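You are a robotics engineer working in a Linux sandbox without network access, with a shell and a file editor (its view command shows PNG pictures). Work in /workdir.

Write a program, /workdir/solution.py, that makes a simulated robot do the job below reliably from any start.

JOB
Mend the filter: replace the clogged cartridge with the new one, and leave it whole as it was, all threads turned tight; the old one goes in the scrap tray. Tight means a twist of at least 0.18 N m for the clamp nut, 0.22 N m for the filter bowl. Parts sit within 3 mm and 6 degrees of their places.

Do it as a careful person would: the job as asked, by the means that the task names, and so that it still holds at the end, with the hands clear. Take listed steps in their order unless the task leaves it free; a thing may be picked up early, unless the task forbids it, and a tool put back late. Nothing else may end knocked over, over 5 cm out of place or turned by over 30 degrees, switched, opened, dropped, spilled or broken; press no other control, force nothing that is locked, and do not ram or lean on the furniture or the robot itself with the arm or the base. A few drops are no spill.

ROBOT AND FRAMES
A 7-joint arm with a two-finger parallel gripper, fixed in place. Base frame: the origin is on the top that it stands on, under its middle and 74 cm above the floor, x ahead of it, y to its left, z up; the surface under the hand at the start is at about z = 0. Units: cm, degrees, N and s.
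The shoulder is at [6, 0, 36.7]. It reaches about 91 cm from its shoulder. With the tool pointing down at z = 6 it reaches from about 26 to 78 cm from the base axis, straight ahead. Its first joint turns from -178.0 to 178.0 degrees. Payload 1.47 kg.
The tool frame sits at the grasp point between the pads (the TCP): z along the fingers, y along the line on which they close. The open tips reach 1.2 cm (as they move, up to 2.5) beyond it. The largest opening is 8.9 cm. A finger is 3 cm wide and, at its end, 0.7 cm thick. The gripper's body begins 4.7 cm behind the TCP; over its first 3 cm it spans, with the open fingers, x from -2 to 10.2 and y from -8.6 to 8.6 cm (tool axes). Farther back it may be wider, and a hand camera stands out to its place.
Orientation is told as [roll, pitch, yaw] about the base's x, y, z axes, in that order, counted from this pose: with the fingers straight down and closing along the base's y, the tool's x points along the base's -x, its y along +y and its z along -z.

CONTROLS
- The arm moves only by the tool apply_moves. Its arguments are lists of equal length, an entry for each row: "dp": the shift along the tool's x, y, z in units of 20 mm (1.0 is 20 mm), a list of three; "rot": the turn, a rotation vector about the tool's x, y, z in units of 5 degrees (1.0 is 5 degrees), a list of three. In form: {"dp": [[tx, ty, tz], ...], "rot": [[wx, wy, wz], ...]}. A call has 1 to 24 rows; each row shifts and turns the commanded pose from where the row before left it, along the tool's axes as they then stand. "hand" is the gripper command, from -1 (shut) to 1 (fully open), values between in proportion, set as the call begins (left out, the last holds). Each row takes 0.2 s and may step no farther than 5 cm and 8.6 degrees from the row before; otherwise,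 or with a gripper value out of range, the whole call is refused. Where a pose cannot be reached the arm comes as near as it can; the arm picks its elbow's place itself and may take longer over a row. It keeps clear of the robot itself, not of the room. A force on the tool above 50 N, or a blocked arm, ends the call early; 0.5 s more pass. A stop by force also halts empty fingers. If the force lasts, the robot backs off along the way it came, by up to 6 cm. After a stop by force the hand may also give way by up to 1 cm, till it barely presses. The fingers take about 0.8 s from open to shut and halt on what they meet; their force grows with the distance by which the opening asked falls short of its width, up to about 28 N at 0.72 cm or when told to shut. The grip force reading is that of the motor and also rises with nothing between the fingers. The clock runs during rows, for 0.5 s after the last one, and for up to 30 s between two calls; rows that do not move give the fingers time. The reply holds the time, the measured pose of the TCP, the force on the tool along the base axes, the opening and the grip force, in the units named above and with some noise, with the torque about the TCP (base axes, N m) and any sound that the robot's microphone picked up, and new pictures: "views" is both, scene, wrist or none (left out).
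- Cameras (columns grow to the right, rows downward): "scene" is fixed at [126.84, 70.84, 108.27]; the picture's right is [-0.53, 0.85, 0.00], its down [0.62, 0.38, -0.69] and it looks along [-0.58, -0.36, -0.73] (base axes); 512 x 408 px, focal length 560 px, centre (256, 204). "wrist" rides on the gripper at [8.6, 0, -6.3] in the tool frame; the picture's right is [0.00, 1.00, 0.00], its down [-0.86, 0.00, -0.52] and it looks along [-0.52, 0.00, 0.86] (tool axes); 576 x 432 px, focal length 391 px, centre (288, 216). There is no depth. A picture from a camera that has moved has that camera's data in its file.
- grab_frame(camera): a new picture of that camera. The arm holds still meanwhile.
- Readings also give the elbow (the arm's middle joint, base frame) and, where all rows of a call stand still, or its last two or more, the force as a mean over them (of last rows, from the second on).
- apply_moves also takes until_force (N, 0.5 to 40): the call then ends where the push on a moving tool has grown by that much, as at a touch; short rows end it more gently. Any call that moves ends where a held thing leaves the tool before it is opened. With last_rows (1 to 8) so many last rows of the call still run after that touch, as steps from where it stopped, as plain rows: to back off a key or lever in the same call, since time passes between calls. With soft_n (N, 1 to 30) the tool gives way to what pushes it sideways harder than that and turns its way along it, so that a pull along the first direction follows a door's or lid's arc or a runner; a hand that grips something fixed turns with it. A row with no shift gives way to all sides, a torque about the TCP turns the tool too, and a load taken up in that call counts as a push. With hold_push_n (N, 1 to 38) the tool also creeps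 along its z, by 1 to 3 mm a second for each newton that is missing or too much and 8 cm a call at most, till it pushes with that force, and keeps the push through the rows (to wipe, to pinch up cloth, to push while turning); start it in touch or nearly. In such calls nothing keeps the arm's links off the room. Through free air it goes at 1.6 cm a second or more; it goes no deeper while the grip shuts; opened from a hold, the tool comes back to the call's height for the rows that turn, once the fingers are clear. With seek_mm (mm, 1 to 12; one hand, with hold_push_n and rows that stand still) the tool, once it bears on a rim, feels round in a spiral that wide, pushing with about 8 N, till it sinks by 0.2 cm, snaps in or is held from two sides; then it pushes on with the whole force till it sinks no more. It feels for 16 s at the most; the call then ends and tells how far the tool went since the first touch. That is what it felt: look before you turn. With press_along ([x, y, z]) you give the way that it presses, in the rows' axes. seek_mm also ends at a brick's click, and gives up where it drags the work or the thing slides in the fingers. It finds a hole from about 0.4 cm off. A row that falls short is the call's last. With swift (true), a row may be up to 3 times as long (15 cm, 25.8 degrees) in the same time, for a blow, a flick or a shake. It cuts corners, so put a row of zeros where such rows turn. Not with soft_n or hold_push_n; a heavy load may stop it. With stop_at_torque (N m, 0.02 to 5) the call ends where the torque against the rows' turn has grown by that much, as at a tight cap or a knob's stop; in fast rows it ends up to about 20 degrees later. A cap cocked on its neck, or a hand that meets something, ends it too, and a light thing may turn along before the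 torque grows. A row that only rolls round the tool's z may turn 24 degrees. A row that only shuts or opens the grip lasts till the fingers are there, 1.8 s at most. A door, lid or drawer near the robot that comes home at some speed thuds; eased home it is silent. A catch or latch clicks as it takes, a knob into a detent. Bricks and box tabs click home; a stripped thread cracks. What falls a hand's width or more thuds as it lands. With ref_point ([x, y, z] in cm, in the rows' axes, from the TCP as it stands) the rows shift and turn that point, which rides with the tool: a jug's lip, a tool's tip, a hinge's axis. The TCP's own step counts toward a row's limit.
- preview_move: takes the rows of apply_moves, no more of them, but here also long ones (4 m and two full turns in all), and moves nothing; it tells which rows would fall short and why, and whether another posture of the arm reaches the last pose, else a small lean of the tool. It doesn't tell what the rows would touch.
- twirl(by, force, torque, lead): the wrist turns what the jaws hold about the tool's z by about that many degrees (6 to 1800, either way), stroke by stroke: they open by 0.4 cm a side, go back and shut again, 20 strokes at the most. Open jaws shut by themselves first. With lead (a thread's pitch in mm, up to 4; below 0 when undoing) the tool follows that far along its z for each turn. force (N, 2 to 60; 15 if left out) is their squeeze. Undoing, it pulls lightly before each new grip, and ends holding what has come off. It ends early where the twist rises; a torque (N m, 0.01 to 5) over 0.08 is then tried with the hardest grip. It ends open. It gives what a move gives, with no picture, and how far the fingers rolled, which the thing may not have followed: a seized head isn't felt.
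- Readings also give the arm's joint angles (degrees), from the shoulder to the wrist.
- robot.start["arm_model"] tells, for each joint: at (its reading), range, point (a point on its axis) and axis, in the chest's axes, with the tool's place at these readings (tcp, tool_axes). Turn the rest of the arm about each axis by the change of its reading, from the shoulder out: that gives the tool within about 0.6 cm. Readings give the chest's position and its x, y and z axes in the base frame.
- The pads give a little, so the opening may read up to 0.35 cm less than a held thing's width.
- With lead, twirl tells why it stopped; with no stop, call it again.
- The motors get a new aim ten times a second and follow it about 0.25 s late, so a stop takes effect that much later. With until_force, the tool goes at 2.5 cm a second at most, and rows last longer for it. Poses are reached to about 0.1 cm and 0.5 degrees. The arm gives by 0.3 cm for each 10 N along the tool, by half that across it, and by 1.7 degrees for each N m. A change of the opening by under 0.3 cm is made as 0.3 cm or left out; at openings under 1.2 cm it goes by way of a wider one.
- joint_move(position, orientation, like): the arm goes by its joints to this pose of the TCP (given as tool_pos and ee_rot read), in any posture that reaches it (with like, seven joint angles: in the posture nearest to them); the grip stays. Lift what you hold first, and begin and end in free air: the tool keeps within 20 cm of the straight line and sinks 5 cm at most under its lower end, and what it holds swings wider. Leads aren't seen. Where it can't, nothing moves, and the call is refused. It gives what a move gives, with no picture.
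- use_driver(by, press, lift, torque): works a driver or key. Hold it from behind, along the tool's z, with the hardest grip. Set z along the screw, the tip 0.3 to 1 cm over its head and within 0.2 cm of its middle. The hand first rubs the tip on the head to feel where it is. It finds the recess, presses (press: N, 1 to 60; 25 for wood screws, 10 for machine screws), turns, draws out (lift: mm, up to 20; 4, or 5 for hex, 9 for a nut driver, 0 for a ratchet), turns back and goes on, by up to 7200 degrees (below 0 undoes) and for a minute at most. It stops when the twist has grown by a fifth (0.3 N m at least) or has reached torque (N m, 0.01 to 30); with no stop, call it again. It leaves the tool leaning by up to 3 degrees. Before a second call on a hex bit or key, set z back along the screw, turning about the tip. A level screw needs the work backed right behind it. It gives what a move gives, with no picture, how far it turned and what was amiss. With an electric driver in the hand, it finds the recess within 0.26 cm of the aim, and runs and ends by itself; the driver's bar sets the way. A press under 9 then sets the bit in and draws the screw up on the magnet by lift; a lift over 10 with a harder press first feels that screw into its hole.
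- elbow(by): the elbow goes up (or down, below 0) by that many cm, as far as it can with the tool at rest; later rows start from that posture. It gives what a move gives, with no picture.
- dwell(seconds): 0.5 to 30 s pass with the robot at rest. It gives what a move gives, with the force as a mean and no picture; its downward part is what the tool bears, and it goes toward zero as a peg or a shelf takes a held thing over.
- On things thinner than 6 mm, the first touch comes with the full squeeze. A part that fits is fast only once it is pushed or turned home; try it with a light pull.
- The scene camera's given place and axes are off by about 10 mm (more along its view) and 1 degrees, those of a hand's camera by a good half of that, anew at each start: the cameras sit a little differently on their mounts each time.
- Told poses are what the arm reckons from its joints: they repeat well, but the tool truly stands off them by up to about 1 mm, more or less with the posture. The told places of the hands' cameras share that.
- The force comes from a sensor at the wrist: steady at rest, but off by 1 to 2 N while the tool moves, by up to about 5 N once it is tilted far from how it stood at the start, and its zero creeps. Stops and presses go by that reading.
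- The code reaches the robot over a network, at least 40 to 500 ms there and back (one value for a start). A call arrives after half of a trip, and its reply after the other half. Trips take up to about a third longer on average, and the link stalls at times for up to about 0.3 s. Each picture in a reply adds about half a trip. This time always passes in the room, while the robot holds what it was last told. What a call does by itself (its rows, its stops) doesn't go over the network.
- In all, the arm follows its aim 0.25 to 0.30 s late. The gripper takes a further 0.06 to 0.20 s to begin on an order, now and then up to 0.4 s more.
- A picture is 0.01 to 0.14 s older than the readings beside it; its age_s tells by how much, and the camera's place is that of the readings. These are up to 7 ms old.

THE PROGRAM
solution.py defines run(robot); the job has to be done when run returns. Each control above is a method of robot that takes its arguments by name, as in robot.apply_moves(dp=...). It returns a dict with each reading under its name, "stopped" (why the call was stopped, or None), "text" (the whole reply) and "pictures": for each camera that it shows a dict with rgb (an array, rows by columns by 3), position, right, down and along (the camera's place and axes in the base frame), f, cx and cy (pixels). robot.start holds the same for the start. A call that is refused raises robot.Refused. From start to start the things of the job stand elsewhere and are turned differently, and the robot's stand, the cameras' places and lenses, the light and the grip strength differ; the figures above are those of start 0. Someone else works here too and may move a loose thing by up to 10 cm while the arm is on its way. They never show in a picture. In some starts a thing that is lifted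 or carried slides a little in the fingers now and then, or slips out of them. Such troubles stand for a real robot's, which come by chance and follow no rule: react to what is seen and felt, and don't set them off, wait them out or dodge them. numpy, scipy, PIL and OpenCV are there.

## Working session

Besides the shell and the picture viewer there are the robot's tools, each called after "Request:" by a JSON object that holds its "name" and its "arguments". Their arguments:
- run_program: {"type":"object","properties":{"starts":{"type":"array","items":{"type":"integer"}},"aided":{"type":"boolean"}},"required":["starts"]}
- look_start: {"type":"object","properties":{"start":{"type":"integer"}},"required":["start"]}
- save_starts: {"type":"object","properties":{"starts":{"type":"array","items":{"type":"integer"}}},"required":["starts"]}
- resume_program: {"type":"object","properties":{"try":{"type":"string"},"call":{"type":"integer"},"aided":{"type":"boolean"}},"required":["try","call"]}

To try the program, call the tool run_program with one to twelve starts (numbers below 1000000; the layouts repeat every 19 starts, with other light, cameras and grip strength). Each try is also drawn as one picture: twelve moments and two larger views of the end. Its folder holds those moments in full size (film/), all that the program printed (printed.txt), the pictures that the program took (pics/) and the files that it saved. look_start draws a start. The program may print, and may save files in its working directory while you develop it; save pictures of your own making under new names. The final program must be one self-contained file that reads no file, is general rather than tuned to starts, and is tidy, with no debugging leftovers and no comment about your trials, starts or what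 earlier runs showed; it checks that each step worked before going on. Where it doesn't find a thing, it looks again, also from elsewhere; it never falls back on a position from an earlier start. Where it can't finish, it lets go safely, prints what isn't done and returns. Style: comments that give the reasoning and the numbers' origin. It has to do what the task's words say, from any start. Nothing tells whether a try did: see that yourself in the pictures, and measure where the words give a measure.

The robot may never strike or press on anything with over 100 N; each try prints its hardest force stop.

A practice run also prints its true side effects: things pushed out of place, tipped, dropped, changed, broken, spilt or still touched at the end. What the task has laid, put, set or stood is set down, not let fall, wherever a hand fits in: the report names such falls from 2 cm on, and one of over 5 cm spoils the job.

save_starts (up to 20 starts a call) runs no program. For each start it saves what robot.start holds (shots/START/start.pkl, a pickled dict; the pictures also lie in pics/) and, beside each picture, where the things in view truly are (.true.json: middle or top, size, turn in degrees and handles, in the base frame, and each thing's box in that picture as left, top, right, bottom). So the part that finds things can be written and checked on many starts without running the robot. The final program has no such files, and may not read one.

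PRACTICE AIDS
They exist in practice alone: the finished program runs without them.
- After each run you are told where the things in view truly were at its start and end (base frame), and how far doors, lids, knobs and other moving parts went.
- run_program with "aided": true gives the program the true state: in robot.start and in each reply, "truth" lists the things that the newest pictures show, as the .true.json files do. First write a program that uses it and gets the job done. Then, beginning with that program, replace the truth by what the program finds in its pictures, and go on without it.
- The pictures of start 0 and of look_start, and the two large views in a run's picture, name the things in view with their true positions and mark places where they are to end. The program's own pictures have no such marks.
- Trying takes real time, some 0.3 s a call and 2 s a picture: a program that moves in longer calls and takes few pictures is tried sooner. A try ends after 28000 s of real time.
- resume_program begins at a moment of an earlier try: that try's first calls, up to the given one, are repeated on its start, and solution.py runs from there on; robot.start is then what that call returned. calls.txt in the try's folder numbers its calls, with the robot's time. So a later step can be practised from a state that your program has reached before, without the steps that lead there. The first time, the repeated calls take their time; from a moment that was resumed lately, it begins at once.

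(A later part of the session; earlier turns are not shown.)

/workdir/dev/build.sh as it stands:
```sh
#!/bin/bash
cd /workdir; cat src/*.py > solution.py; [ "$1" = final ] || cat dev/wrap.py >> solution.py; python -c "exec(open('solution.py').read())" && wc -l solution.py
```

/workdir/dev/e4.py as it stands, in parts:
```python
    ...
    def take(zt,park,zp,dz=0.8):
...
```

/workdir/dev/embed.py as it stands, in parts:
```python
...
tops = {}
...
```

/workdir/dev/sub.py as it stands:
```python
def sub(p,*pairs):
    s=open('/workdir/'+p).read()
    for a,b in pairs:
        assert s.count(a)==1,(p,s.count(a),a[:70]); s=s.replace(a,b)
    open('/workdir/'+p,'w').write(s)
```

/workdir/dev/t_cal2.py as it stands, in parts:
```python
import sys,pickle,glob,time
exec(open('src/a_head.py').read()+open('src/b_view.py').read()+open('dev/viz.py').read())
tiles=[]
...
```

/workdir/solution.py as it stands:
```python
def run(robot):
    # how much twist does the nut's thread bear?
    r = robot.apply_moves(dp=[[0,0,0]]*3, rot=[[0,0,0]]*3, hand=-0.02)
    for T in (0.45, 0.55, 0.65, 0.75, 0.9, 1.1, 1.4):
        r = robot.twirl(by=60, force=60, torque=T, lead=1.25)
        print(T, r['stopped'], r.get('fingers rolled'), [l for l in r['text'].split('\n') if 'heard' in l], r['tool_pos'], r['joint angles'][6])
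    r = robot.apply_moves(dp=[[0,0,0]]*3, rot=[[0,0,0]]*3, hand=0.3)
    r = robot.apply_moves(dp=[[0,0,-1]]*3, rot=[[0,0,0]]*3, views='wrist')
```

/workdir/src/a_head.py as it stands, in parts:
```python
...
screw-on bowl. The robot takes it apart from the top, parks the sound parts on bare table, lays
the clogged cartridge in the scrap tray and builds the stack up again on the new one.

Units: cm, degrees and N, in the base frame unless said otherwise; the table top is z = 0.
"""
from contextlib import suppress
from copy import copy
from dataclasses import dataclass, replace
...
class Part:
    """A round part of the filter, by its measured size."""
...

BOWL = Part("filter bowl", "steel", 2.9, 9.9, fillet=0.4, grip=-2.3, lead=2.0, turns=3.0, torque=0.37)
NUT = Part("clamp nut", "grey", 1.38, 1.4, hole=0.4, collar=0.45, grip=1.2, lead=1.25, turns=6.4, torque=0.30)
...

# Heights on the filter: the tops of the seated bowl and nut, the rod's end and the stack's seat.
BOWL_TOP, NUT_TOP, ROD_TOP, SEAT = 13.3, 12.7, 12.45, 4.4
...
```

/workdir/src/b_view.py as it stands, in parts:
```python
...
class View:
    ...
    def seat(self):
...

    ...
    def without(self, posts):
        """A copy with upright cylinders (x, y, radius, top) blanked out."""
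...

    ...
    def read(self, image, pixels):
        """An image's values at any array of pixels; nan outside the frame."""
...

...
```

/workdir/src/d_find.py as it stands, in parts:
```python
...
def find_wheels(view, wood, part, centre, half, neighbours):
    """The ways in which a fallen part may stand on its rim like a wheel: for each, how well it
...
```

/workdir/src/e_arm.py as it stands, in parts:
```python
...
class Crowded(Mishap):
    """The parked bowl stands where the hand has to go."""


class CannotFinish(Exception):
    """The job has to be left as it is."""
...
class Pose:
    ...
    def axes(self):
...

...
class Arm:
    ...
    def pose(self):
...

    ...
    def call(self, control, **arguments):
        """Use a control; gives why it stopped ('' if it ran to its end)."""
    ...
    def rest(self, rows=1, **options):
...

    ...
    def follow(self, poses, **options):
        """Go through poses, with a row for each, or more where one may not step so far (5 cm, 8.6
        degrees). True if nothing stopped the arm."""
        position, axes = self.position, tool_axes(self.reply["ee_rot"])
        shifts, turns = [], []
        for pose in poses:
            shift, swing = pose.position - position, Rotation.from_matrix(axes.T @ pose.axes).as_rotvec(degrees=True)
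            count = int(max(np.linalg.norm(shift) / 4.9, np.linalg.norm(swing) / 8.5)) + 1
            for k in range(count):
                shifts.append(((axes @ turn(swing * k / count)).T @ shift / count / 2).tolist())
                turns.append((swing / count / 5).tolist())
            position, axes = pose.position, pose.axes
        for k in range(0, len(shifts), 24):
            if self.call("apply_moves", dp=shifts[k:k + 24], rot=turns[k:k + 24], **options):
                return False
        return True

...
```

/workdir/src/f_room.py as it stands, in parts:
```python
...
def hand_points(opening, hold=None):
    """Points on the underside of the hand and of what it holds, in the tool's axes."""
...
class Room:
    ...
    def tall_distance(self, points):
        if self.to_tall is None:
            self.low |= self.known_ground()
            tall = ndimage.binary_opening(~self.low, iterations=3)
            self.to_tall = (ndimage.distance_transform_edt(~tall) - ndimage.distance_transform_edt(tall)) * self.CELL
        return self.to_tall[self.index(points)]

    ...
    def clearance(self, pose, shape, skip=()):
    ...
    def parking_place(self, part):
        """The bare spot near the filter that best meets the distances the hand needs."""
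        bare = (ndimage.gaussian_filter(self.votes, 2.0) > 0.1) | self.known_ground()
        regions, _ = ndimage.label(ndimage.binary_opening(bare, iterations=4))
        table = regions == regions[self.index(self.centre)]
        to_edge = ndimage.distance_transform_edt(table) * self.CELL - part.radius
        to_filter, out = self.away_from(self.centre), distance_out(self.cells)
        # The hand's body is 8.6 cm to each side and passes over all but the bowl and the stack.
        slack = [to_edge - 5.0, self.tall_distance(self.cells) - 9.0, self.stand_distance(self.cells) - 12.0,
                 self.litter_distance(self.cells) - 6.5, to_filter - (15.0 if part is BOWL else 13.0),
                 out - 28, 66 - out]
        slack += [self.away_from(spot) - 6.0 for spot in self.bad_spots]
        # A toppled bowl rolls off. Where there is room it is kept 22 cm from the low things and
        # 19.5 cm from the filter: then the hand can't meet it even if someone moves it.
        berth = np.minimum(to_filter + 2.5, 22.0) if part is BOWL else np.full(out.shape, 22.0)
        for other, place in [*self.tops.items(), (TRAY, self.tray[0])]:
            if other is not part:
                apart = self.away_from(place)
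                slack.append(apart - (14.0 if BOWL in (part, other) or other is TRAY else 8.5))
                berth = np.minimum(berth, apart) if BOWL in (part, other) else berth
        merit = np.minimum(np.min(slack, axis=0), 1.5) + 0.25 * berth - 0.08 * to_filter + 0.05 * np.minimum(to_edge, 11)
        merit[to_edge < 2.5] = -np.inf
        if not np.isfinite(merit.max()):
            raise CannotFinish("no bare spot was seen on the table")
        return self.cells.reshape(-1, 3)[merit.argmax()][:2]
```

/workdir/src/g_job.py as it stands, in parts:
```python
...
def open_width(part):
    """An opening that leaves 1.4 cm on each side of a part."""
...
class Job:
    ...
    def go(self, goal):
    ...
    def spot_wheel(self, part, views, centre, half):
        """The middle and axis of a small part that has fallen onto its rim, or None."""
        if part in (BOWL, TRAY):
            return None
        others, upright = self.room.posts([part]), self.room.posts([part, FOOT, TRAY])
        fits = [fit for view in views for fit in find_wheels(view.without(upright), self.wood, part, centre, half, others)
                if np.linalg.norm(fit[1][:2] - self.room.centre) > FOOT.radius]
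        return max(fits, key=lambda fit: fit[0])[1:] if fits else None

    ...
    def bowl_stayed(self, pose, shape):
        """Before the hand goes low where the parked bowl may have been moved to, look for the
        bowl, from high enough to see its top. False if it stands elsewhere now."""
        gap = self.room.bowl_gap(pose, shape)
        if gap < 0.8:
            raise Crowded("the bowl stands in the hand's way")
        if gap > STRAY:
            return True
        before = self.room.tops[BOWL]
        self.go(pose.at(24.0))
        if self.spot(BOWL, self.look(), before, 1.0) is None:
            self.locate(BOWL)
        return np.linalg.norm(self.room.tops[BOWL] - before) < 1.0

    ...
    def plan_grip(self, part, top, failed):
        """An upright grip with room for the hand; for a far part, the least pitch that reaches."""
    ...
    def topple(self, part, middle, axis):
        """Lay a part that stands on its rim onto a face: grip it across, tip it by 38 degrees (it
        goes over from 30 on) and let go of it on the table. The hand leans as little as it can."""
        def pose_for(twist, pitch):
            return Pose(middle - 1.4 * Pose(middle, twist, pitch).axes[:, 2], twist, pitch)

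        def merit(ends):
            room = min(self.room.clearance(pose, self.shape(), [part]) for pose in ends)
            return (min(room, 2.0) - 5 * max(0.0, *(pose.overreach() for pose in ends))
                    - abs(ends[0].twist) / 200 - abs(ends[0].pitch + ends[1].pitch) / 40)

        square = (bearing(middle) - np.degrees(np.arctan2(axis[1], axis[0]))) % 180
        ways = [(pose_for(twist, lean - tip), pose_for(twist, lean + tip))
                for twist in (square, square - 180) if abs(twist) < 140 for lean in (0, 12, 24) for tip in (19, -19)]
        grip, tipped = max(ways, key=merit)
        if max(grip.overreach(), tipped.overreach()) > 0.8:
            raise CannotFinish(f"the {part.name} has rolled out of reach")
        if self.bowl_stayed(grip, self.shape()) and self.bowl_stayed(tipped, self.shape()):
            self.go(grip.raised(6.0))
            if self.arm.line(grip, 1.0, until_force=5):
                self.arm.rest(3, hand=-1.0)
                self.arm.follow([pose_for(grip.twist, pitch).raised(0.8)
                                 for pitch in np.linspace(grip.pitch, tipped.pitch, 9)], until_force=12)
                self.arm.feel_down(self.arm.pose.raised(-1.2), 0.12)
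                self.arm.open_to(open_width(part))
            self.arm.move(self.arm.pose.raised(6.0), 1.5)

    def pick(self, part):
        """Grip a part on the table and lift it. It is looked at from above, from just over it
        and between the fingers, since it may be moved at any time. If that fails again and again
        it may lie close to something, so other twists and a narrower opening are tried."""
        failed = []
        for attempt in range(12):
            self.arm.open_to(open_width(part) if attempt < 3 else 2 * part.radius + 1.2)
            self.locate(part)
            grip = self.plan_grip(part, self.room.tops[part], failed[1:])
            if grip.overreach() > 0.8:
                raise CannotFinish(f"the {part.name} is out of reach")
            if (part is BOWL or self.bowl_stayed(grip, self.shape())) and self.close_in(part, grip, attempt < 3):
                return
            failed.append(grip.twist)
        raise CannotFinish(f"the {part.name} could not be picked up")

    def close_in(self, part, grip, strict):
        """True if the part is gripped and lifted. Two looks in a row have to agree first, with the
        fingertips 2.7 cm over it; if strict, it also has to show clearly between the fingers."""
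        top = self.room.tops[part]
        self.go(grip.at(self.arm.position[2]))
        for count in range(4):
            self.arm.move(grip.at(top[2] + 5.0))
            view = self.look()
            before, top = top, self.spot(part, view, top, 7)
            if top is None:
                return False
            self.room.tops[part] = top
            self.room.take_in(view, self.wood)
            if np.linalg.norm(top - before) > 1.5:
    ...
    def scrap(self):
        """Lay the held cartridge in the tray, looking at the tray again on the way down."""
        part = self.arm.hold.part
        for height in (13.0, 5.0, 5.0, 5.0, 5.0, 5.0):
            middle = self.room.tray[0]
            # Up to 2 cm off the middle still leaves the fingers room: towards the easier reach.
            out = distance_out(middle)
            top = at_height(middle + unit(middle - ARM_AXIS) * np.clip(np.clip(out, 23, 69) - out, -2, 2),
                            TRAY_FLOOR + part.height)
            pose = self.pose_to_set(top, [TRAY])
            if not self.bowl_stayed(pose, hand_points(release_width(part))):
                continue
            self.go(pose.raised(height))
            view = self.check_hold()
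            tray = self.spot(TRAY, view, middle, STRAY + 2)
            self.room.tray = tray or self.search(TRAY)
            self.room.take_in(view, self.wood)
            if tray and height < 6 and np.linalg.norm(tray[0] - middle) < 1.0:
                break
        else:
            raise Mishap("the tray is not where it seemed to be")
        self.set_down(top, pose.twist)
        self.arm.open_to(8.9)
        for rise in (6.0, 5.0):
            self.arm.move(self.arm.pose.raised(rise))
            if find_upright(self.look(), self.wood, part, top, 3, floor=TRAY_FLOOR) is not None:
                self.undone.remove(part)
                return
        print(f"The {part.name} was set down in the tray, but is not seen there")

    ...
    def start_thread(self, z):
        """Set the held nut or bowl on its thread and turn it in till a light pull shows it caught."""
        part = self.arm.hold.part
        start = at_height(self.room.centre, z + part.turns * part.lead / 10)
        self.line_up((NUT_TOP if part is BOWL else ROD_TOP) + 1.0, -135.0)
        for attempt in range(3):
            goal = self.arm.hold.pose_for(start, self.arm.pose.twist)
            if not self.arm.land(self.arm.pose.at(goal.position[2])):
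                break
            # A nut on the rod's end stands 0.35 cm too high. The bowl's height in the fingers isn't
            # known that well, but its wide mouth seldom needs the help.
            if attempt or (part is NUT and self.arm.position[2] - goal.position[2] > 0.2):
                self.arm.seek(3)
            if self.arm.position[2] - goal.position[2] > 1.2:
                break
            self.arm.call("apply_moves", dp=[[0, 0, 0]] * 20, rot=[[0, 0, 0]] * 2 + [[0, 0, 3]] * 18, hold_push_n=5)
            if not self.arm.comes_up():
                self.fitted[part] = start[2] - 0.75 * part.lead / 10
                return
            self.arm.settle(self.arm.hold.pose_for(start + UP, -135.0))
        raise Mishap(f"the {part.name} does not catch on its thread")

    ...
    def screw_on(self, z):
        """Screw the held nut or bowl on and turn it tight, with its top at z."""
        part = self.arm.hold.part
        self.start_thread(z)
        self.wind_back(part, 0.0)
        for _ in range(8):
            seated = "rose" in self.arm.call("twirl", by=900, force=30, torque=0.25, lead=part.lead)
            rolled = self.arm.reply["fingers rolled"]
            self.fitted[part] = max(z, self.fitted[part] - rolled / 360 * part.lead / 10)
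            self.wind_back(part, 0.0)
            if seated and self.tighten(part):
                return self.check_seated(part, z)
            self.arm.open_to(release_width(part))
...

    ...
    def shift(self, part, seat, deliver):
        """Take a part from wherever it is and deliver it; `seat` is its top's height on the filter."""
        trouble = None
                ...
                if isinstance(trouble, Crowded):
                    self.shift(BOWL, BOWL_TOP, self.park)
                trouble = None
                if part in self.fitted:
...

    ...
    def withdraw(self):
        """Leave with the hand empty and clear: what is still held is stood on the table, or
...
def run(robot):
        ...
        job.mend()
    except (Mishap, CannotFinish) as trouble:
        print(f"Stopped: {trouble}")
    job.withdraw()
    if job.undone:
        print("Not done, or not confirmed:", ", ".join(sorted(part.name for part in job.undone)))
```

```bash
cd /workdir && cp -r src src_v044 && python - <<'E'
exec(open('dev/sub.py').read())
sub('src/e_arm.py',('''    """The parked bowl stands where the hand has to go."""
''','''    """Another loose part stands where the hand has to go."""

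    def __init__(self, part):
        super().__init__(f"the {part.name} stands in the hand's way")
        self.part = part
'''))
sub('src/g_job.py',
('''            raise Crowded("the bowl stands in the hand's way")''','''            raise Crowded(BOWL)'''),
('''            failed.append(grip.twist)
        raise CannotFinish(f"the {part.name} could not be picked up")
''','''            failed.append(grip.twist)
            if attempt > 1:
                self.check_neighbours(part)
        raise CannotFinish(f"the {part.name} could not be picked up")

    def check_neighbours(self, part):
        """A neighbour within the fingers' span has to go first, if it is the easier one to take."""
        def room_round(thing):
            grip = self.plan_grip(thing, self.room.tops[thing], ())
            return self.room.clearance(grip, hand_points(open_width(thing)), [thing])

        for other, top in self.room.tops.items():
            close = np.linalg.norm((top - self.room.tops[part])[:2]) < open_width(part)
            if close and room_round(other) > room_round(part) + 0.5:
                raise Crowded(other)
'''),
('''                    self.shift(BOWL, BOWL_TOP, self.park)
                trouble = None''','''                    self.shift(trouble.part, ROD_TOP, self.park)
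                trouble = None'''))
E
dev/build.sh && python dev/embed.py runs/035_start4 225 "carbon cartridge" >> solution.py; ls runs/040_start18/pics/*wrist.png | head -12; sed -n 1,30p runs/040_start18/trace.txt | cut -c1-150
```

```text
1689 solution.py
runs/040_start18/pics/478_wrist.png
runs/040_start18/pics/481_wrist.png
runs/040_start18/pics/483_wrist.png
runs/040_start18/pics/485_wrist.png
runs/040_start18/pics/487_wrist.png
runs/040_start18/pics/489_wrist.png
runs/040_start18/pics/491_wrist.png
runs/040_start18/pics/495_wrist.png
runs/040_start18/pics/497_wrist.png
runs/040_start18/pics/499_wrist.png
runs/040_start18/pics/501_wrist.png
runs/040_start18/pics/503_wrist.png
>pick  carbon
  #1 3 hand=0.60 t832 p[38.32 31.47 18.90] r[-0.10 0.10] J7 33 w7.08 g0 F[-1.00 -0.40 -0.20] M-0.02  
  >locate  carbon
    #2 22  t837 p[38.31 31.57 17.34] r[0.10 0.00] J7 -107 w7.08 g0 F[-0.70 -0.30 -0.20] M-0.02  
    #3 1 views=wrist t838 p[38.30 31.56 17.35] r[0.00 0.00] J7 -107 w7.08 g0 F[-0.60 -0.30 -0.30] M-0.02  
       T carbon c[38.60 33.10 2.10] tilt 90 z[-0.10 4.30] inhand [0.13 1.56 14.10]
    =find_upright(carbon) None
    =find_upright(carbon) None
    >spot_wheel  carbon [V] [38.29 31.47 2.30] 3
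    >search  carbon
      #4 19  t845 p[44.97 29.32 37.05] r[-0.10 0.20] J7 1 w7.08 g0 F[-0.60 -0.40 -0.40] M-0.03  
      #5 1 views=wrist t846 p[44.96 29.33 36.99] r[-0.10 0.20] J7 1 w7.08 g0 F[-0.80 -0.40 -0.20] M-0.04  
         T new c[45.10 29.40 5.60] tilt 0 z[4.40 6.70] inhand [0.05 0.08 30.24]
         T carbon c[38.60 33.10 2.10] tilt 90 z[-0.10 4.30] inhand [-2.90 -6.79 33.74]
      =find_upright(carbon) None
      =find_upright(carbon) None
      #6 18  t852 p[44.99 29.48 36.98] r[0.20 -0.10] J7 121 w7.08 g0 F[-1.10 -0.10 0.00] M-0.02  
      #7 1 views=wrist t852 p[44.96 29.48 36.99] r[0.20 -0.10] J7 121 w7.08 g0 F[-0.90 -0.20 -0.10] M-0.03  
         T new c[45.10 29.40 5.60] tilt 0 z[4.40 6.70] inhand [0.15 -0.23 30.24]
         T carbon c[38.60 33.10 2.10] tilt 90 z[-0.10 4.30] inhand [-4.30 5.76 33.77]
      =find_upright(carbon) None
      =find_upright(carbon) [38.68 33.11 2.30]
    #8 8  t856 p[38.69 33.04 17.30] r[-0.10 -0.10] J7 116 w7.08 g0 F[-0.40 -0.30 0.00] M-0.03  
    #9 1 views=wrist t857 p[38.70 33.03 17.32] r[-0.10 -0.20] J7 116 w7.08 g0 F[-0.50 -0.30 0.20] M-0.03  
       T carbon c[38.60 33.10 2.10] tilt 90 z[-0.10 4.30] inhand [-0.06 0.07 14.07]
    =find_upright(carbon) None
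    =find_upright(carbon) None
    >spot_wheel  carbon [V] [38.68 33.11 2.30] 3
    >search  carbon
      #10 15  t862 p[44.98 29.52 37.01] r[0.30 0.00] J7 2 w7.08 g0 F[-0.80 -0.30 -0.60] M-0.03  
```

Request:
{"name": "resume_program", "arguments": {"try": "035_start4", "call": 225, "aided": true}}

```text
start 4: the program ran to its end; ended at 657 s after 81 calls; force stops 0; side effects: none; picture: runs/046_start4/film.png
truly, at the start (base frame, cm): new cartridge middle [59.3, 33.5, 1.2], turned 149.0 degrees; filter bowl middle [50.0, 29.5, 8.4], turned 180.0 degrees; scrap top [27.7, 27.8, 0.4], turned 146.0 degrees; scrap tray middle [27.7, 27.8, 1.1], turned 146.0 degrees
truly, at the end (base frame, cm): new cartridge middle [16.1, 38.5, 1.2], turned 147.0 degrees; carbon cartridge middle [53.0, 41.9, 1.2], turned -138.0 degrees; mineral cartridge middle [64.9, 26.0, 1.2], turned -101.0 degrees; clamp nut middle [39.0, 39.0, 0.7], turned 14.0 degrees; filter bowl middle [39.0, 16.9, 5.0], turned -166.0 degrees; clogged cartridge middle [50.0, 29.5, 5.6], turned -180.0 degrees; scrap top [27.7, 27.8, 0.4], turned 146.0 degrees; scrap tray middle [27.7, 27.8, 1.1], turned 146.0 degrees; leaflet middle [62.9, 4.4, 13.3], turned -160.0 degrees
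Trying again: the new cartridge stands in the hand's way
```

View /workdir/runs/040_start18/pics/485_wrist.png

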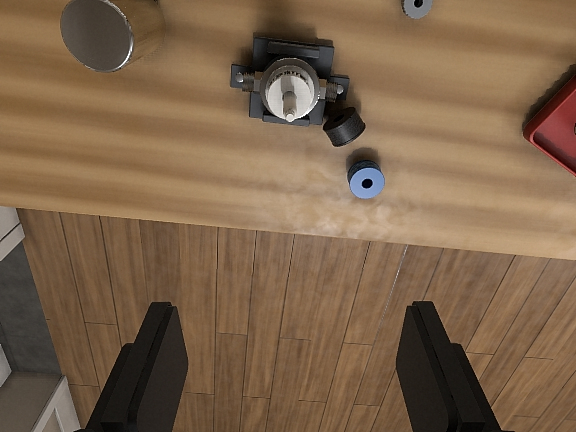

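```bash
cd /workdir && dev/build.sh final && python - <<'E'
import ast,re,collections
src=open('solution.py').read(); tree=ast.parse(src)
names=collections.Counter(re.findall(r'[A-Za-z_][A-Za-z_0-9]*',src))
for n in ast.walk(tree):
    if isinstance(n,(ast.FunctionDef,ast.ClassDef)) and names[n.name]<2: print('unused',n.name)
    if isinstance(n,ast.Name) and isinstance(n.ctx,ast.Store) and names[n.id]<2: print('unused var',n.id,n.lineno)
    if isinstance(n,ast.Attribute) and isinstance(n.ctx,ast.Store) and names[n.attr]<2: print('unused attr',n.attr)
for f in ast.walk(tree):
    if isinstance(f,ast.FunctionDef):
        used={n.id for n in ast.walk(f) if isinstance(n,ast.Name) and isinstance(n.ctx,ast.Load)}
        for a in f.args.args:
            if a.arg not in used and a.arg!='self': print('unused arg',f.name,a.arg)
        for n in ast.walk(f):
            if isinstance(n,ast.Name) and isinstance(n.ctx,ast.Store) and n.id not in used and n.id!='_': print('unused local',f.name,n.id)
for i,l in enumerate(src.split('\n'),1):
    if len(l)>115: print(i,len(l),l.strip()[:70])
E
grep -n -i "truth\|trial\|open(\|debug\|earlier\|practice\|pickle\|start [0-9]" solution.py; python -m pyflakes solution.py 2>&1 | head -3
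```

```text
1620 solution.py
unused run
698 117 shift, swing = pose.position - position, Rotation.from_matrix(axes.T @
882 117 self.to_tall = (ndimage.distance_transform_edt(~tall) - ndimage.distan
978 121 merit = np.minimum(np.min(slack, axis=0), 1.5) + 0.25 * berth - 0.08 *
1107 122 fits = [fit for view in views for fit in find_wheels(view.without(upri
1193 117 for twist in (square, square - 180) if abs(twist) < 140 for lean in (0
1494 116 self.arm.call("apply_moves", dp=[[0, 0, 0]] * 20, rot=[[0, 0, 0]] * 2 
python3.13: No module named pyflakes
```

```bash
cd /workdir && python - <<'E'
exec(open('dev/sub.py').read())
sub('src/a_head.py',
('''the clogged cartridge in the scrap tray and builds the stack up again on the new one.

''','''the clogged cartridge in the scrap tray and builds the stack up again on the new one.

Every place comes from the pictures of this run; only the sizes of the things are built in. Heights
of contact are felt, and each part is looked at again when it has been put somewhere.

'''),
('''BOWL = Part("filter bowl"''','''# The grip heights follow from the fingers' reach: their tips end 0.3 to 0.45 cm over what a small
# part stands on, and the palm stays 2.4 cm over the bowl.
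BOWL = Part("filter bowl"'''),
('''# Heights on the filter: the tops of the seated bowl and nut, the rod's end and the stack's seat.''',
 '''# Measured heights on the filter: the seated bowl's and nut's tops, the rod's end, the stack's seat.'''))
sub('src/e_arm.py',
('''            shift, swing = pose.position - position, Rotation.from_matrix(axes.T @ pose.axes).as_rotvec(degrees=True)
''','''            shift = pose.position - position
            swing = Rotation.from_matrix(axes.T @ pose.axes).as_rotvec(degrees=True)
'''),
('''            for k in range(count):
                shifts.append''','''            for k in range(count):      # a row's units are 2 cm and 5 degrees
                shifts.append'''))
sub('src/f_room.py',
('''            self.to_tall = (ndimage.distance_transform_edt(~tall) - ndimage.distance_transform_edt(tall)) * self.CELL
''','''            outside, inside = ndimage.distance_transform_edt(~tall), ndimage.distance_transform_edt(tall)
            self.to_tall = (outside - inside) * self.CELL
'''),
('''        merit = np.minimum(np.min(slack, axis=0), 1.5) + 0.25 * berth - 0.08 * to_filter + 0.05 * np.minimum(to_edge, 11)
''','''        # The tightest distance counts most; the berth, a short way and the edge settle the rest.
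        merit = np.minimum(np.min(slack, axis=0), 1.5)
        merit += 0.25 * berth - 0.08 * to_filter + 0.05 * np.minimum(to_edge, 11)
'''))
sub('src/g_job.py',
('''        fits = [fit for view in views for fit in find_wheels(view.without(upright), self.wood, part, centre, half, others)
                if''','''        fits = [fit for view in views
                for fit in find_wheels(view.without(upright), self.wood, part, centre, half, others)
                if'''),
('''                for twist in (square, square - 180) if abs(twist) < 140 for lean in (0, 12, 24) for tip in (19, -19)]
''','''                for twist in (square, square - 180) if abs(twist) < 140
                for lean in (0, 12, 24) for tip in (19, -19)]
'''),
('''            self.arm.call("apply_moves", dp=[[0, 0, 0]] * 20, rot=[[0, 0, 0]] * 2 + [[0, 0, 3]] * 18, hold_push_n=5)
''','''            # Three quarters of a turn under a light push, after two rows for the push to build up.
            self.arm.call("apply_moves", dp=[[0, 0, 0]] * 20, rot=[[0, 0, 0]] * 2 + [[0, 0, 3]] * 18,
                          hold_push_n=5)
'''),
('''        """Screw the held nut or bowl on and turn it tight, with its top at z."""''',
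 '''        """Screw the held nut or bowl on and turn it tight, with its top at z. Twirl runs it down to
        0.25 N m, which is over what either thread needs; `tighten` adds a margin and measures it."""'''),
('''    except (Mishap, CannotFinish) as trouble:
        print(f"Stopped: {trouble}")
    job.withdraw()
    if job.undone:
        print("Not done, or not confirmed:", ", ".join(sorted(part.name for part in job.undone)))
''','''    except Exception as trouble:        # whatever the cause, the hand still has to let go safely
        print(f"Stopped: {trouble}")
    job.withdraw()
    if job.undone:
        print("Not done, or not confirmed:", ", ".join(sorted(part.name for part in job.undone)))
    else:
        print("The filter is mended")
'''))
E
sed -i 's/self.undone.remove(part)/self.undone.discard(part)/' src/g_job.py
dev/build.sh final && grep -n -B3 -A3 '^# ------.*$' solution.py | grep -c . ; awk 'length>115' solution.py; grep -n -B3 '^# -----' solution.py | grep -v '# ---' | head -60; cp solution.py /workdir/dev/final_v1.py
```

```text
1636 solution.py
70
94-    return Rotation.from_euler("xyz", rpy, degrees=True).as_matrix() @ np.diag([-1.0, 1.0, -1.0])
95-
96-
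98-# Pictures
--
183-        return self.read(self.colour, self.project(points))
184-
185-
187-# Fitting a part's outline to the edges in a picture
--
331-    return at_height(xy, top[2]), share
332-
333-
335-# Finding the filter's axis, and with it the wrist camera's true seat
--
388-                         for view, _, z, pixel, _ in self.sights])
389-
390-
392-# Finding things by colour and outline. Colours are taken relative to the table's wood as the
393-# same camera sees it, which cancels that camera's brightness and cast.
--
562-    return replace(hold, top=hold.top + slide * down, slid=hold.slid + slide), share
563-
564-
566-# Moving the arm
--
793-        self.line(replace(before, position=self.position) if sank else before)
794-
795-
797-# What stands where, and how the hand keeps clear of it
--
990-            raise CannotFinish("no bare spot was seen on the table")
991-        return self.cells.reshape(-1, 3)[merit.argmax()][:2]
992-
994-# The job
```

```bash
cd /workdir && sed -i '1s/^$/\n/' src/g_job.py && dev/build.sh final && sed -n 989,998p solution.py && cp solution.py dev/final_v1.py
```

```text
1637 solution.py
        if not np.isfinite(merit.max()):
            raise CannotFinish("no bare spot was seen on the table")
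        return self.cells.reshape(-1, 3)[merit.argmax()][:2]


# ---------------------------------------------------------------------------------------------
# The job
# ---------------------------------------------------------------------------------------------

def grip_pose(part, top, twist, pitch=0.0):
```

Request:
{"name": "run_program", "arguments": {"starts": [1001,1002,1003,1004,1005,1006,1007,1008,1009,1010,1011,1012]}}

```text
start 1001: the program ran to its end; ended at 1010 s after 436 calls; force stops 0; side effects: none; picture: runs/047_start1001/film.png
truly, at the start (base frame, cm): new cartridge middle [72.4, 40.5, 1.2], turned -79.0 degrees; filter bowl middle [55.0, 29.5, 8.4], turned 180.0 degrees; scrap top [37.2, 36.4, 0.4], turned -143.0 degrees; leaflet middle [54.5, 4.2, 13.3], turned 167.0 degrees
truly, at the end (base frame, cm): filter bowl middle [55.0, 29.5, 8.4], turned -87.0 degrees; clogged cartridge middle [37.3, 36.5, 1.6], turned 153.0 degrees; scrap top [37.2, 36.4, 0.4], turned -143.0 degrees; leaflet middle [54.5, 4.2, 13.3], turned 167.0 degrees; scrap tray middle [37.2, 36.4, 1.1], turned -143.0 degrees
Trying again: the new cartridge slipped out of the fingers
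The clamp nut is tightened to 0.31 N m
The filter bowl is tightened to 0.38 N m
The filter is mended

start 1002: the program ran to its end; ended at 1077 s after 403 calls; force stops 0; side effects: none; picture: runs/047_start1002/film.png
truly, at the start (base frame, cm): new cartridge middle [24.0, 33.7, 1.2], turned 99.0 degrees; filter bowl middle [14.5, 40.0, 8.4], turned 90.0 degrees; scrap top [24.3, 68.5, 0.4], turned 61.0 degrees; leaflet middle [-13.1, 52.4, 13.3], turned 87.0 degrees; scrap tray middle [24.3, 68.5, 1.1], turned 61.0 degrees
truly, at the end (base frame, cm): filter bowl middle [14.5, 40.0, 8.4], turned 175.0 degrees; clogged cartridge middle [23.7, 66.7, 1.6], turned 87.0 degrees; scrap top [24.3, 68.5, 0.4], turned 61.0 degrees; leaflet middle [-13.1, 52.4, 13.3], turned 87.0 degrees; scrap tray middle [24.3, 68.5, 1.1], turned 61.0 degrees
The clamp nut is tightened to 0.38 N m
The filter bowl is tightened to 0.38 N m
The filter is mended

start 1003: the program ran to its end; ended at 1036 s after 417 calls; force stops 0; side effects: none; picture: runs/047_start1003/film.png
truly, at the start (base frame, cm): new cartridge middle [11.0, -57.1, 1.2], turned 119.0 degrees; filter bowl middle [19.5, -50.0, 8.4], turned 90.0 degrees; scrap top [15.4, -17.5, 0.4], turned 115.0 degrees; scrap tray middle [15.4, -17.5, 1.1], turned 115.0 degrees
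truly, at the end (base frame, cm): filter bowl middle [19.5, -50.0, 8.4], turned 178.0 degrees; clogged cartridge middle [16.3, -19.2, 1.6], turned 133.0 degrees; scrap top [15.4, -17.5, 0.4], turned 115.0 degrees; leaflet middle [-7.9, -39.8, 13.3], turned 81.0 degrees; scrap tray middle [15.4, -17.5, 1.1], turned 115.0 degrees
The clamp nut is tightened to 0.30 N m
The filter bowl is tightened to 0.37 N m
The filter is mended

start 1004: the program ran to its end; ended at 916 s after 407 calls; force stops 0; side effects: none; picture: runs/047_start1004/film.png
truly, at the start (base frame, cm): new cartridge middle [63.1, 11.5, 1.2], turned -119.0 degrees; filter bowl middle [50.0, 19.5, 8.4], turned 180.0 degrees; scrap top [31.4, 20.6, 0.4], turned 168.0 degrees; leaflet middle [53.2, -8.0, 13.3], turned -168.0 degrees; scrap tray middle [31.4, 20.6, 1.1], turned 168.0 degrees
truly, at the end (base frame, cm): filter bowl middle [50.0, 19.5, 8.4], turned -94.0 degrees; clogged cartridge middle [31.6, 20.7, 1.6], turned 149.0 degrees; scrap top [31.4, 20.6, 0.4], turned 168.0 degrees; leaflet middle [53.2, -8.0, 13.3], turned -168.0 degrees; scrap tray middle [31.4, 20.6, 1.1], turned 168.0 degrees
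The clamp nut is tightened to 0.31 N m
The filter bowl is tightened to 0.38 N m
The filter is mended

start 1005: the program ran to its end; ended at 918 s after 392 calls; force stops 0; side effects: none; picture: runs/047_start1005/film.png
truly, at the start (base frame, cm): new cartridge middle [52.6, 12.4, 1.2], turned 50.0 degrees; filter bowl middle [45.0, 24.5, 8.4], turned 180.0 degrees; scrap top [25.6, 32.6, 0.4], turned -176.0 degrees; scrap tray middle [25.6, 32.6, 1.1], turned -176.0 degrees
truly, at the end (base frame, cm): filter bowl middle [45.0, 24.5, 8.4], turned -92.0 degrees; clogged cartridge middle [25.5, 32.7, 1.6], turned -153.0 degrees; scrap top [25.6, 32.6, 0.4], turned -176.0 degrees; scrap tray middle [25.6, 32.6, 1.1], turned -176.0 degrees; leaflet middle [46.0, -9.5, 13.3], turned 177.0 degrees
The clamp nut is tightened to 0.34 N m
The filter bowl is tightened to 0.38 N m
The filter is mended

start 1006: the program ran to its end; ended at 911 s after 411 calls; force stops 0; side effects: none; picture: runs/047_start1006/film.png
truly, at the start (base frame, cm): new cartridge middle [64.2, 40.3, 1.2], turned -175.0 degrees; filter bowl middle [45.0, 29.5, 8.4], turned 180.0 degrees; scrap top [9.9, 30.0, 0.4], turned 154.0 degrees; leaflet middle [53.3, 2.9, 13.3], turned -168.0 degrees
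truly, at the end (base frame, cm): filter bowl middle [45.0, 29.5, 8.4], turned -93.0 degrees; clogged cartridge middle [10.0, 30.0, 1.6], turned -135.0 degrees; scrap top [9.9, 30.0, 0.4], turned 154.0 degrees; leaflet middle [53.3, 2.9, 13.3], turned -168.0 degrees
The clamp nut is tightened to 0.30 N m
The filter bowl is tightened to 0.37 N m
The filter is mended

start 1007: the program ran to its end; ended at 928 s after 426 calls; force stops 0; side effects: none; picture: runs/047_start1007/film.png
truly, at the start (base frame, cm): new cartridge middle [73.0, 33.3, 1.2], turned 83.0 degrees; filter bowl middle [55.0, 29.5, 8.4], turned 180.0 degrees; scrap top [21.7, 28.1, 0.4], turned -176.0 degrees; leaflet middle [63.1, -1.5, 13.3], turned 162.0 degrees
truly, at the end (base frame, cm): filter bowl middle [55.0, 29.5, 8.4], turned -96.0 degrees; clogged cartridge middle [21.8, 28.0, 1.6], turned -150.0 degrees; scrap top [21.7, 28.1, 0.4], turned -176.0 degrees; leaflet middle [63.1, -1.5, 13.3], turned 162.0 degrees; scrap tray middle [21.7, 28.1, 1.1], turned -176.0 degrees
The clamp nut is tightened to 0.31 N m
The filter bowl is tightened to 0.39 N m
The filter is mended

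start 1008: the program ran to its end; ended at 1061 s after 434 calls; force stops 0; side effects: none; picture: runs/047_start1008/film.png
truly, at the start (base frame, cm): new cartridge middle [41.7, -69.3, 1.2], turned 47.0 degrees; filter bowl middle [29.5, -45.0, 8.4], turned 90.0 degrees; scrap top [36.6, -11.2, 0.4], turned 98.0 degrees; scrap tray middle [36.6, -11.2, 1.1], turned 98.0 degrees; leaflet middle [3.3, -44.2, 13.3], turned 77.0 degrees
truly, at the end (base frame, cm): filter bowl middle [29.5, -45.0, 8.4], turned 179.0 degrees; clogged cartridge middle [36.4, -11.1, 1.6], turned 162.0 degrees; scrap top [36.6, -11.2, 0.4], turned 98.0 degrees; leaflet middle [3.3, -44.2, 13.3], turned 77.0 degrees
Trying again: the mineral cartridge slipped out of the fingers
The clamp nut is tightened to 0.31 N m
The filter bowl is tightened to 0.39 N m
The filter is mended

start 1009: the program ran to its end; ended at 942 s after 387 calls; force stops 0; side effects: none; picture: runs/047_start1009/film.png
truly, at the start (base frame, cm): new cartridge middle [-0.5, -23.7, 1.2], turned -162.0 degrees; filter bowl middle [35.0, -29.5, 8.4], turned 0.0 degrees; scrap top [70.5, -26.3, 0.4], turned -1.0 degrees; leaflet middle [47.2, 3.0, 13.3], turned -16.0 degrees
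truly, at the end (base frame, cm): filter bowl middle [35.0, -29.5, 8.4], turned 86.0 degrees; clogged cartridge middle [70.1, -26.0, 1.6], turned 23.0 degrees; scrap top [70.5, -26.3, 0.4], turned -1.0 degrees; leaflet middle [47.2, 3.0, 13.3], turned -16.0 degrees
The clamp nut is tightened to 0.33 N m
The filter bowl is tightened to 0.39 N m
The filter is mended

start 1010: the program ran to its end; ended at 921 s after 398 calls; force stops 0; side effects: none; picture: runs/047_start1010/film.png
truly, at the start (base frame, cm): new cartridge middle [69.2, 22.5, 1.2], turned 72.0 degrees; filter bowl middle [55.0, 29.5, 8.4], turned 180.0 degrees; scrap top [22.5, 18.6, 0.4], turned -147.0 degrees; scrap tray middle [22.5, 18.6, 1.1], turned -147.0 degrees; leaflet middle [63.8, 3.1, 13.3], turned -173.0 degrees
truly, at the end (base frame, cm): filter bowl middle [55.0, 29.5, 8.4], turned -95.0 degrees; clogged cartridge middle [22.5, 18.8, 1.6], turned 152.0 degrees; scrap top [22.5, 18.6, 0.4], turned -147.0 degrees; leaflet middle [63.8, 3.1, 13.3], turned -173.0 degrees
The clamp nut is tightened to 0.40 N m
The filter bowl is tightened to 0.39 N m
The filter is mended

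start 1011: the program ran to its end; ended at 979 s after 429 calls; force stops 0; side effects: none; picture: runs/047_start1011/film.png
truly, at the start (base frame, cm): new cartridge middle [59.3, 33.5, 1.2], turned 149.0 degrees; filter bowl middle [50.0, 29.5, 8.4], turned 180.0 degrees; scrap top [27.7, 27.8, 0.4], turned 146.0 degrees; leaflet middle [62.9, 4.4, 13.3], turned -160.0 degrees
truly, at the end (base frame, cm): filter bowl middle [50.0, 29.5, 8.4], turned -92.0 degrees; clogged cartridge middle [27.5, 27.8, 1.6], turned -98.0 degrees; scrap top [27.7, 27.8, 0.4], turned 146.0 degrees; leaflet middle [62.9, 4.4, 13.3], turned -160.0 degrees; scrap tray middle [27.7, 27.8, 1.1], turned 146.0 degrees
The clamp nut is tightened to 0.40 N m
The filter bowl is tightened to 0.38 N m
The filter is mended

start 1012: the program ran to its end; ended at 897 s after 393 calls; force stops 0; side effects: none; picture: runs/047_start1012/film.png
truly, at the start (base frame, cm): new cartridge middle [50.3, 32.9, 1.2], turned -139.0 degrees; filter bowl middle [50.0, 19.5, 8.4], turned 180.0 degrees; scrap top [31.6, 22.1, 0.4], turned 149.0 degrees; scrap tray middle [31.6, 22.1, 1.1], turned 149.0 degrees
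truly, at the end (base frame, cm): filter bowl middle [50.0, 19.5, 8.4], turned -94.0 degrees; clogged cartridge middle [31.8, 22.0, 1.6], turned -164.0 degrees; scrap top [31.6, 22.1, 0.4], turned 149.0 degrees; leaflet middle [50.1, -1.8, 13.3], turned 166.0 degrees; scrap tray middle [31.6, 22.1, 1.1], turned 149.0 degrees
The clamp nut is tightened to 0.33 N m
The filter bowl is tightened to 0.38 N m
The filter is mended
```

View /workdir/runs/047_start1001/film.png

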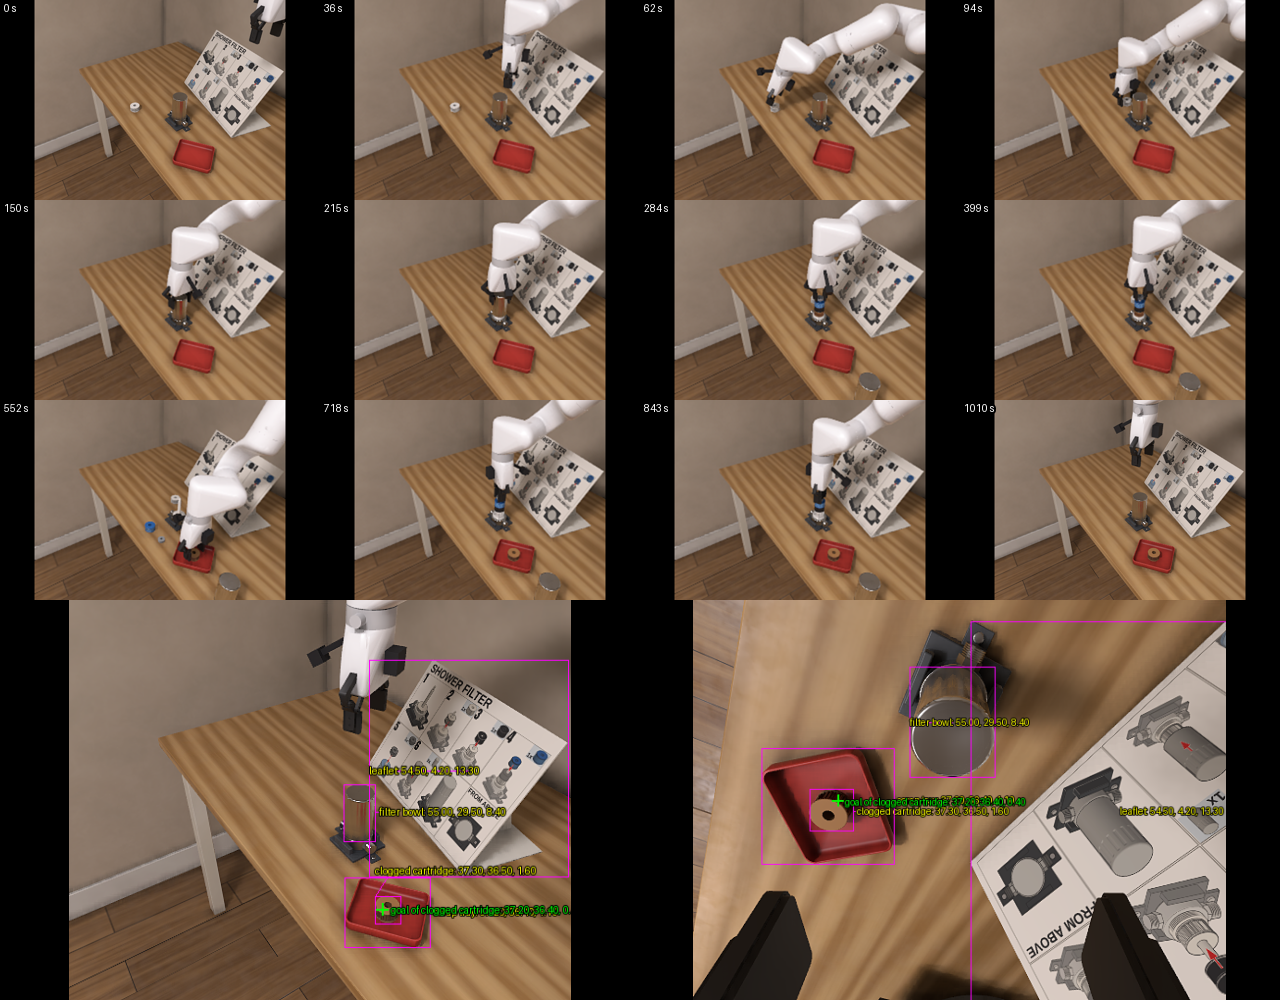

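```bash
cd /workdir && ls runs/047_start1001 runs/047_start1001/film; ls runs/047_start1001/pics | tail -24; tail -8 runs/047_start1001/calls.txt | cut -c1-200; grep -c . runs/047_start1001/calls.txt; grep -i -n "thud\|left the tool" runs/047_*/calls.txt | cut -c1-220 | head
```

```text
runs/047_start1001:
calls.txt
film
film.png
pics
printed.txt
solution.py

runs/047_start1001/film:
00_0s.png
01_36s.png
02_62s.png
03_94s.png
04_150s.png
05_215s.png
06_284s.png
07_399s.png
08_552s.png
09_718s.png
10_843s.png
11_1010s.png
394_wrist.json
394_wrist.png
397_wrist.json
397_wrist.png
399_wrist.json
399_wrist.png
405_wrist.json
405_wrist.png
409_wrist.json
409_wrist.png
448_wrist.json
448_wrist.png
451_wrist.json
451_wrist.png
455_wrist.json
455_wrist.png
457_wrist.json
457_wrist.png
461_wrist.json
461_wrist.png
465_wrist.json
465_wrist.png
486_wrist.json
486_wrist.png
429 999.6 s apply_moves
430 1000.6 s apply_moves
431 1002.4 s apply_moves
432 1004.1 s apply_moves
433 1005.1 s apply_moves
434 1006.0 s apply_moves
435 1007.6 s apply_moves
436 1010.0 s apply_moves
436
```

```bash
cd /workdir && cat > dev/stacks.py <<'E'
# contact sheet: the rebuilt stack, from the program's own wrist pictures (the most oblique one after the nut is on)
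import sys,glob,json,cv2,numpy as np
tiles=[]
for run in sys.argv[1:]:
    js=sorted(glob.glob(run+'/pics/*wrist.json'),key=lambda f:int(f.split('/')[-1].split('_')[0]))
    cams=[json.load(open(f)) for f in js]
    def get(c):
        c=c.get('camera',c); return c
    # the filter's place: where the last picture's camera looks from 18 cm, found from the first survey pictures
    P=np.array([get(c)['position'] for c in cams],float)
    ring=P[2:7,:2]; A=np.c_[2*ring,np.ones(len(ring))]; centre=np.linalg.lstsq(A,(ring**2).sum(1),rcond=None)[0][:2]
    best=None
    for f,c in list(zip(js,cams))[-9:-1]:
        c=get(c); R=np.array([c['right'],c['down'],c['along']]); l=R@(np.r_[centre,8.0]-c['position'])
        if l[2]<3: continue
        px=np.array([c['cx'],c['cy']])+c['f']*l[:2]/l[2]
        if 40<px[0]<536 and 40<px[1]<330:
            im=cv2.imread(f[:-4]+'png'); h=int(c['f']*7/l[2]); crop=cv2.resize(cv2.getRectSubPix(im,(2*h,2*h),tuple(px.tolist())),(210,210))
            b,g,r=[crop[...,k].astype(int) for k in range(3)]; blue=((b-r)>25).mean()
            ob=np.linalg.norm(np.array(c['position'][:2])-centre)/(c['position'][2]-8)
            s=ob*(blue>0.01)
            if best is None or s>best[0]: best=(s,crop)
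    cv2.putText(best[1],run.split('start')[1],(3,14),0,0.5,(0,255,0),1); tiles.append(best[1])
while len(tiles)%6: tiles.append(tiles[0]*0)
cv2.imwrite('/tmp/m.png',np.vstack([np.hstack(tiles[i:i+6]) for i in range(0,len(tiles),6)]))
E
cat runs/047_start1001/pics/486_wrist.json | head -c 600; echo; python dev/stacks.py runs/047_start*
```

```text
{"position": [62.74, 33.14, 24.4], "right": [0.4251, -0.9052, -0.0018], "down": [-0.775, -0.365, 0.5159], "along": [-0.4676, -0.218, -0.8566], "f": 390.8, "cx": 288.0, "cy": 216.0, "age_s": 0.019}
```

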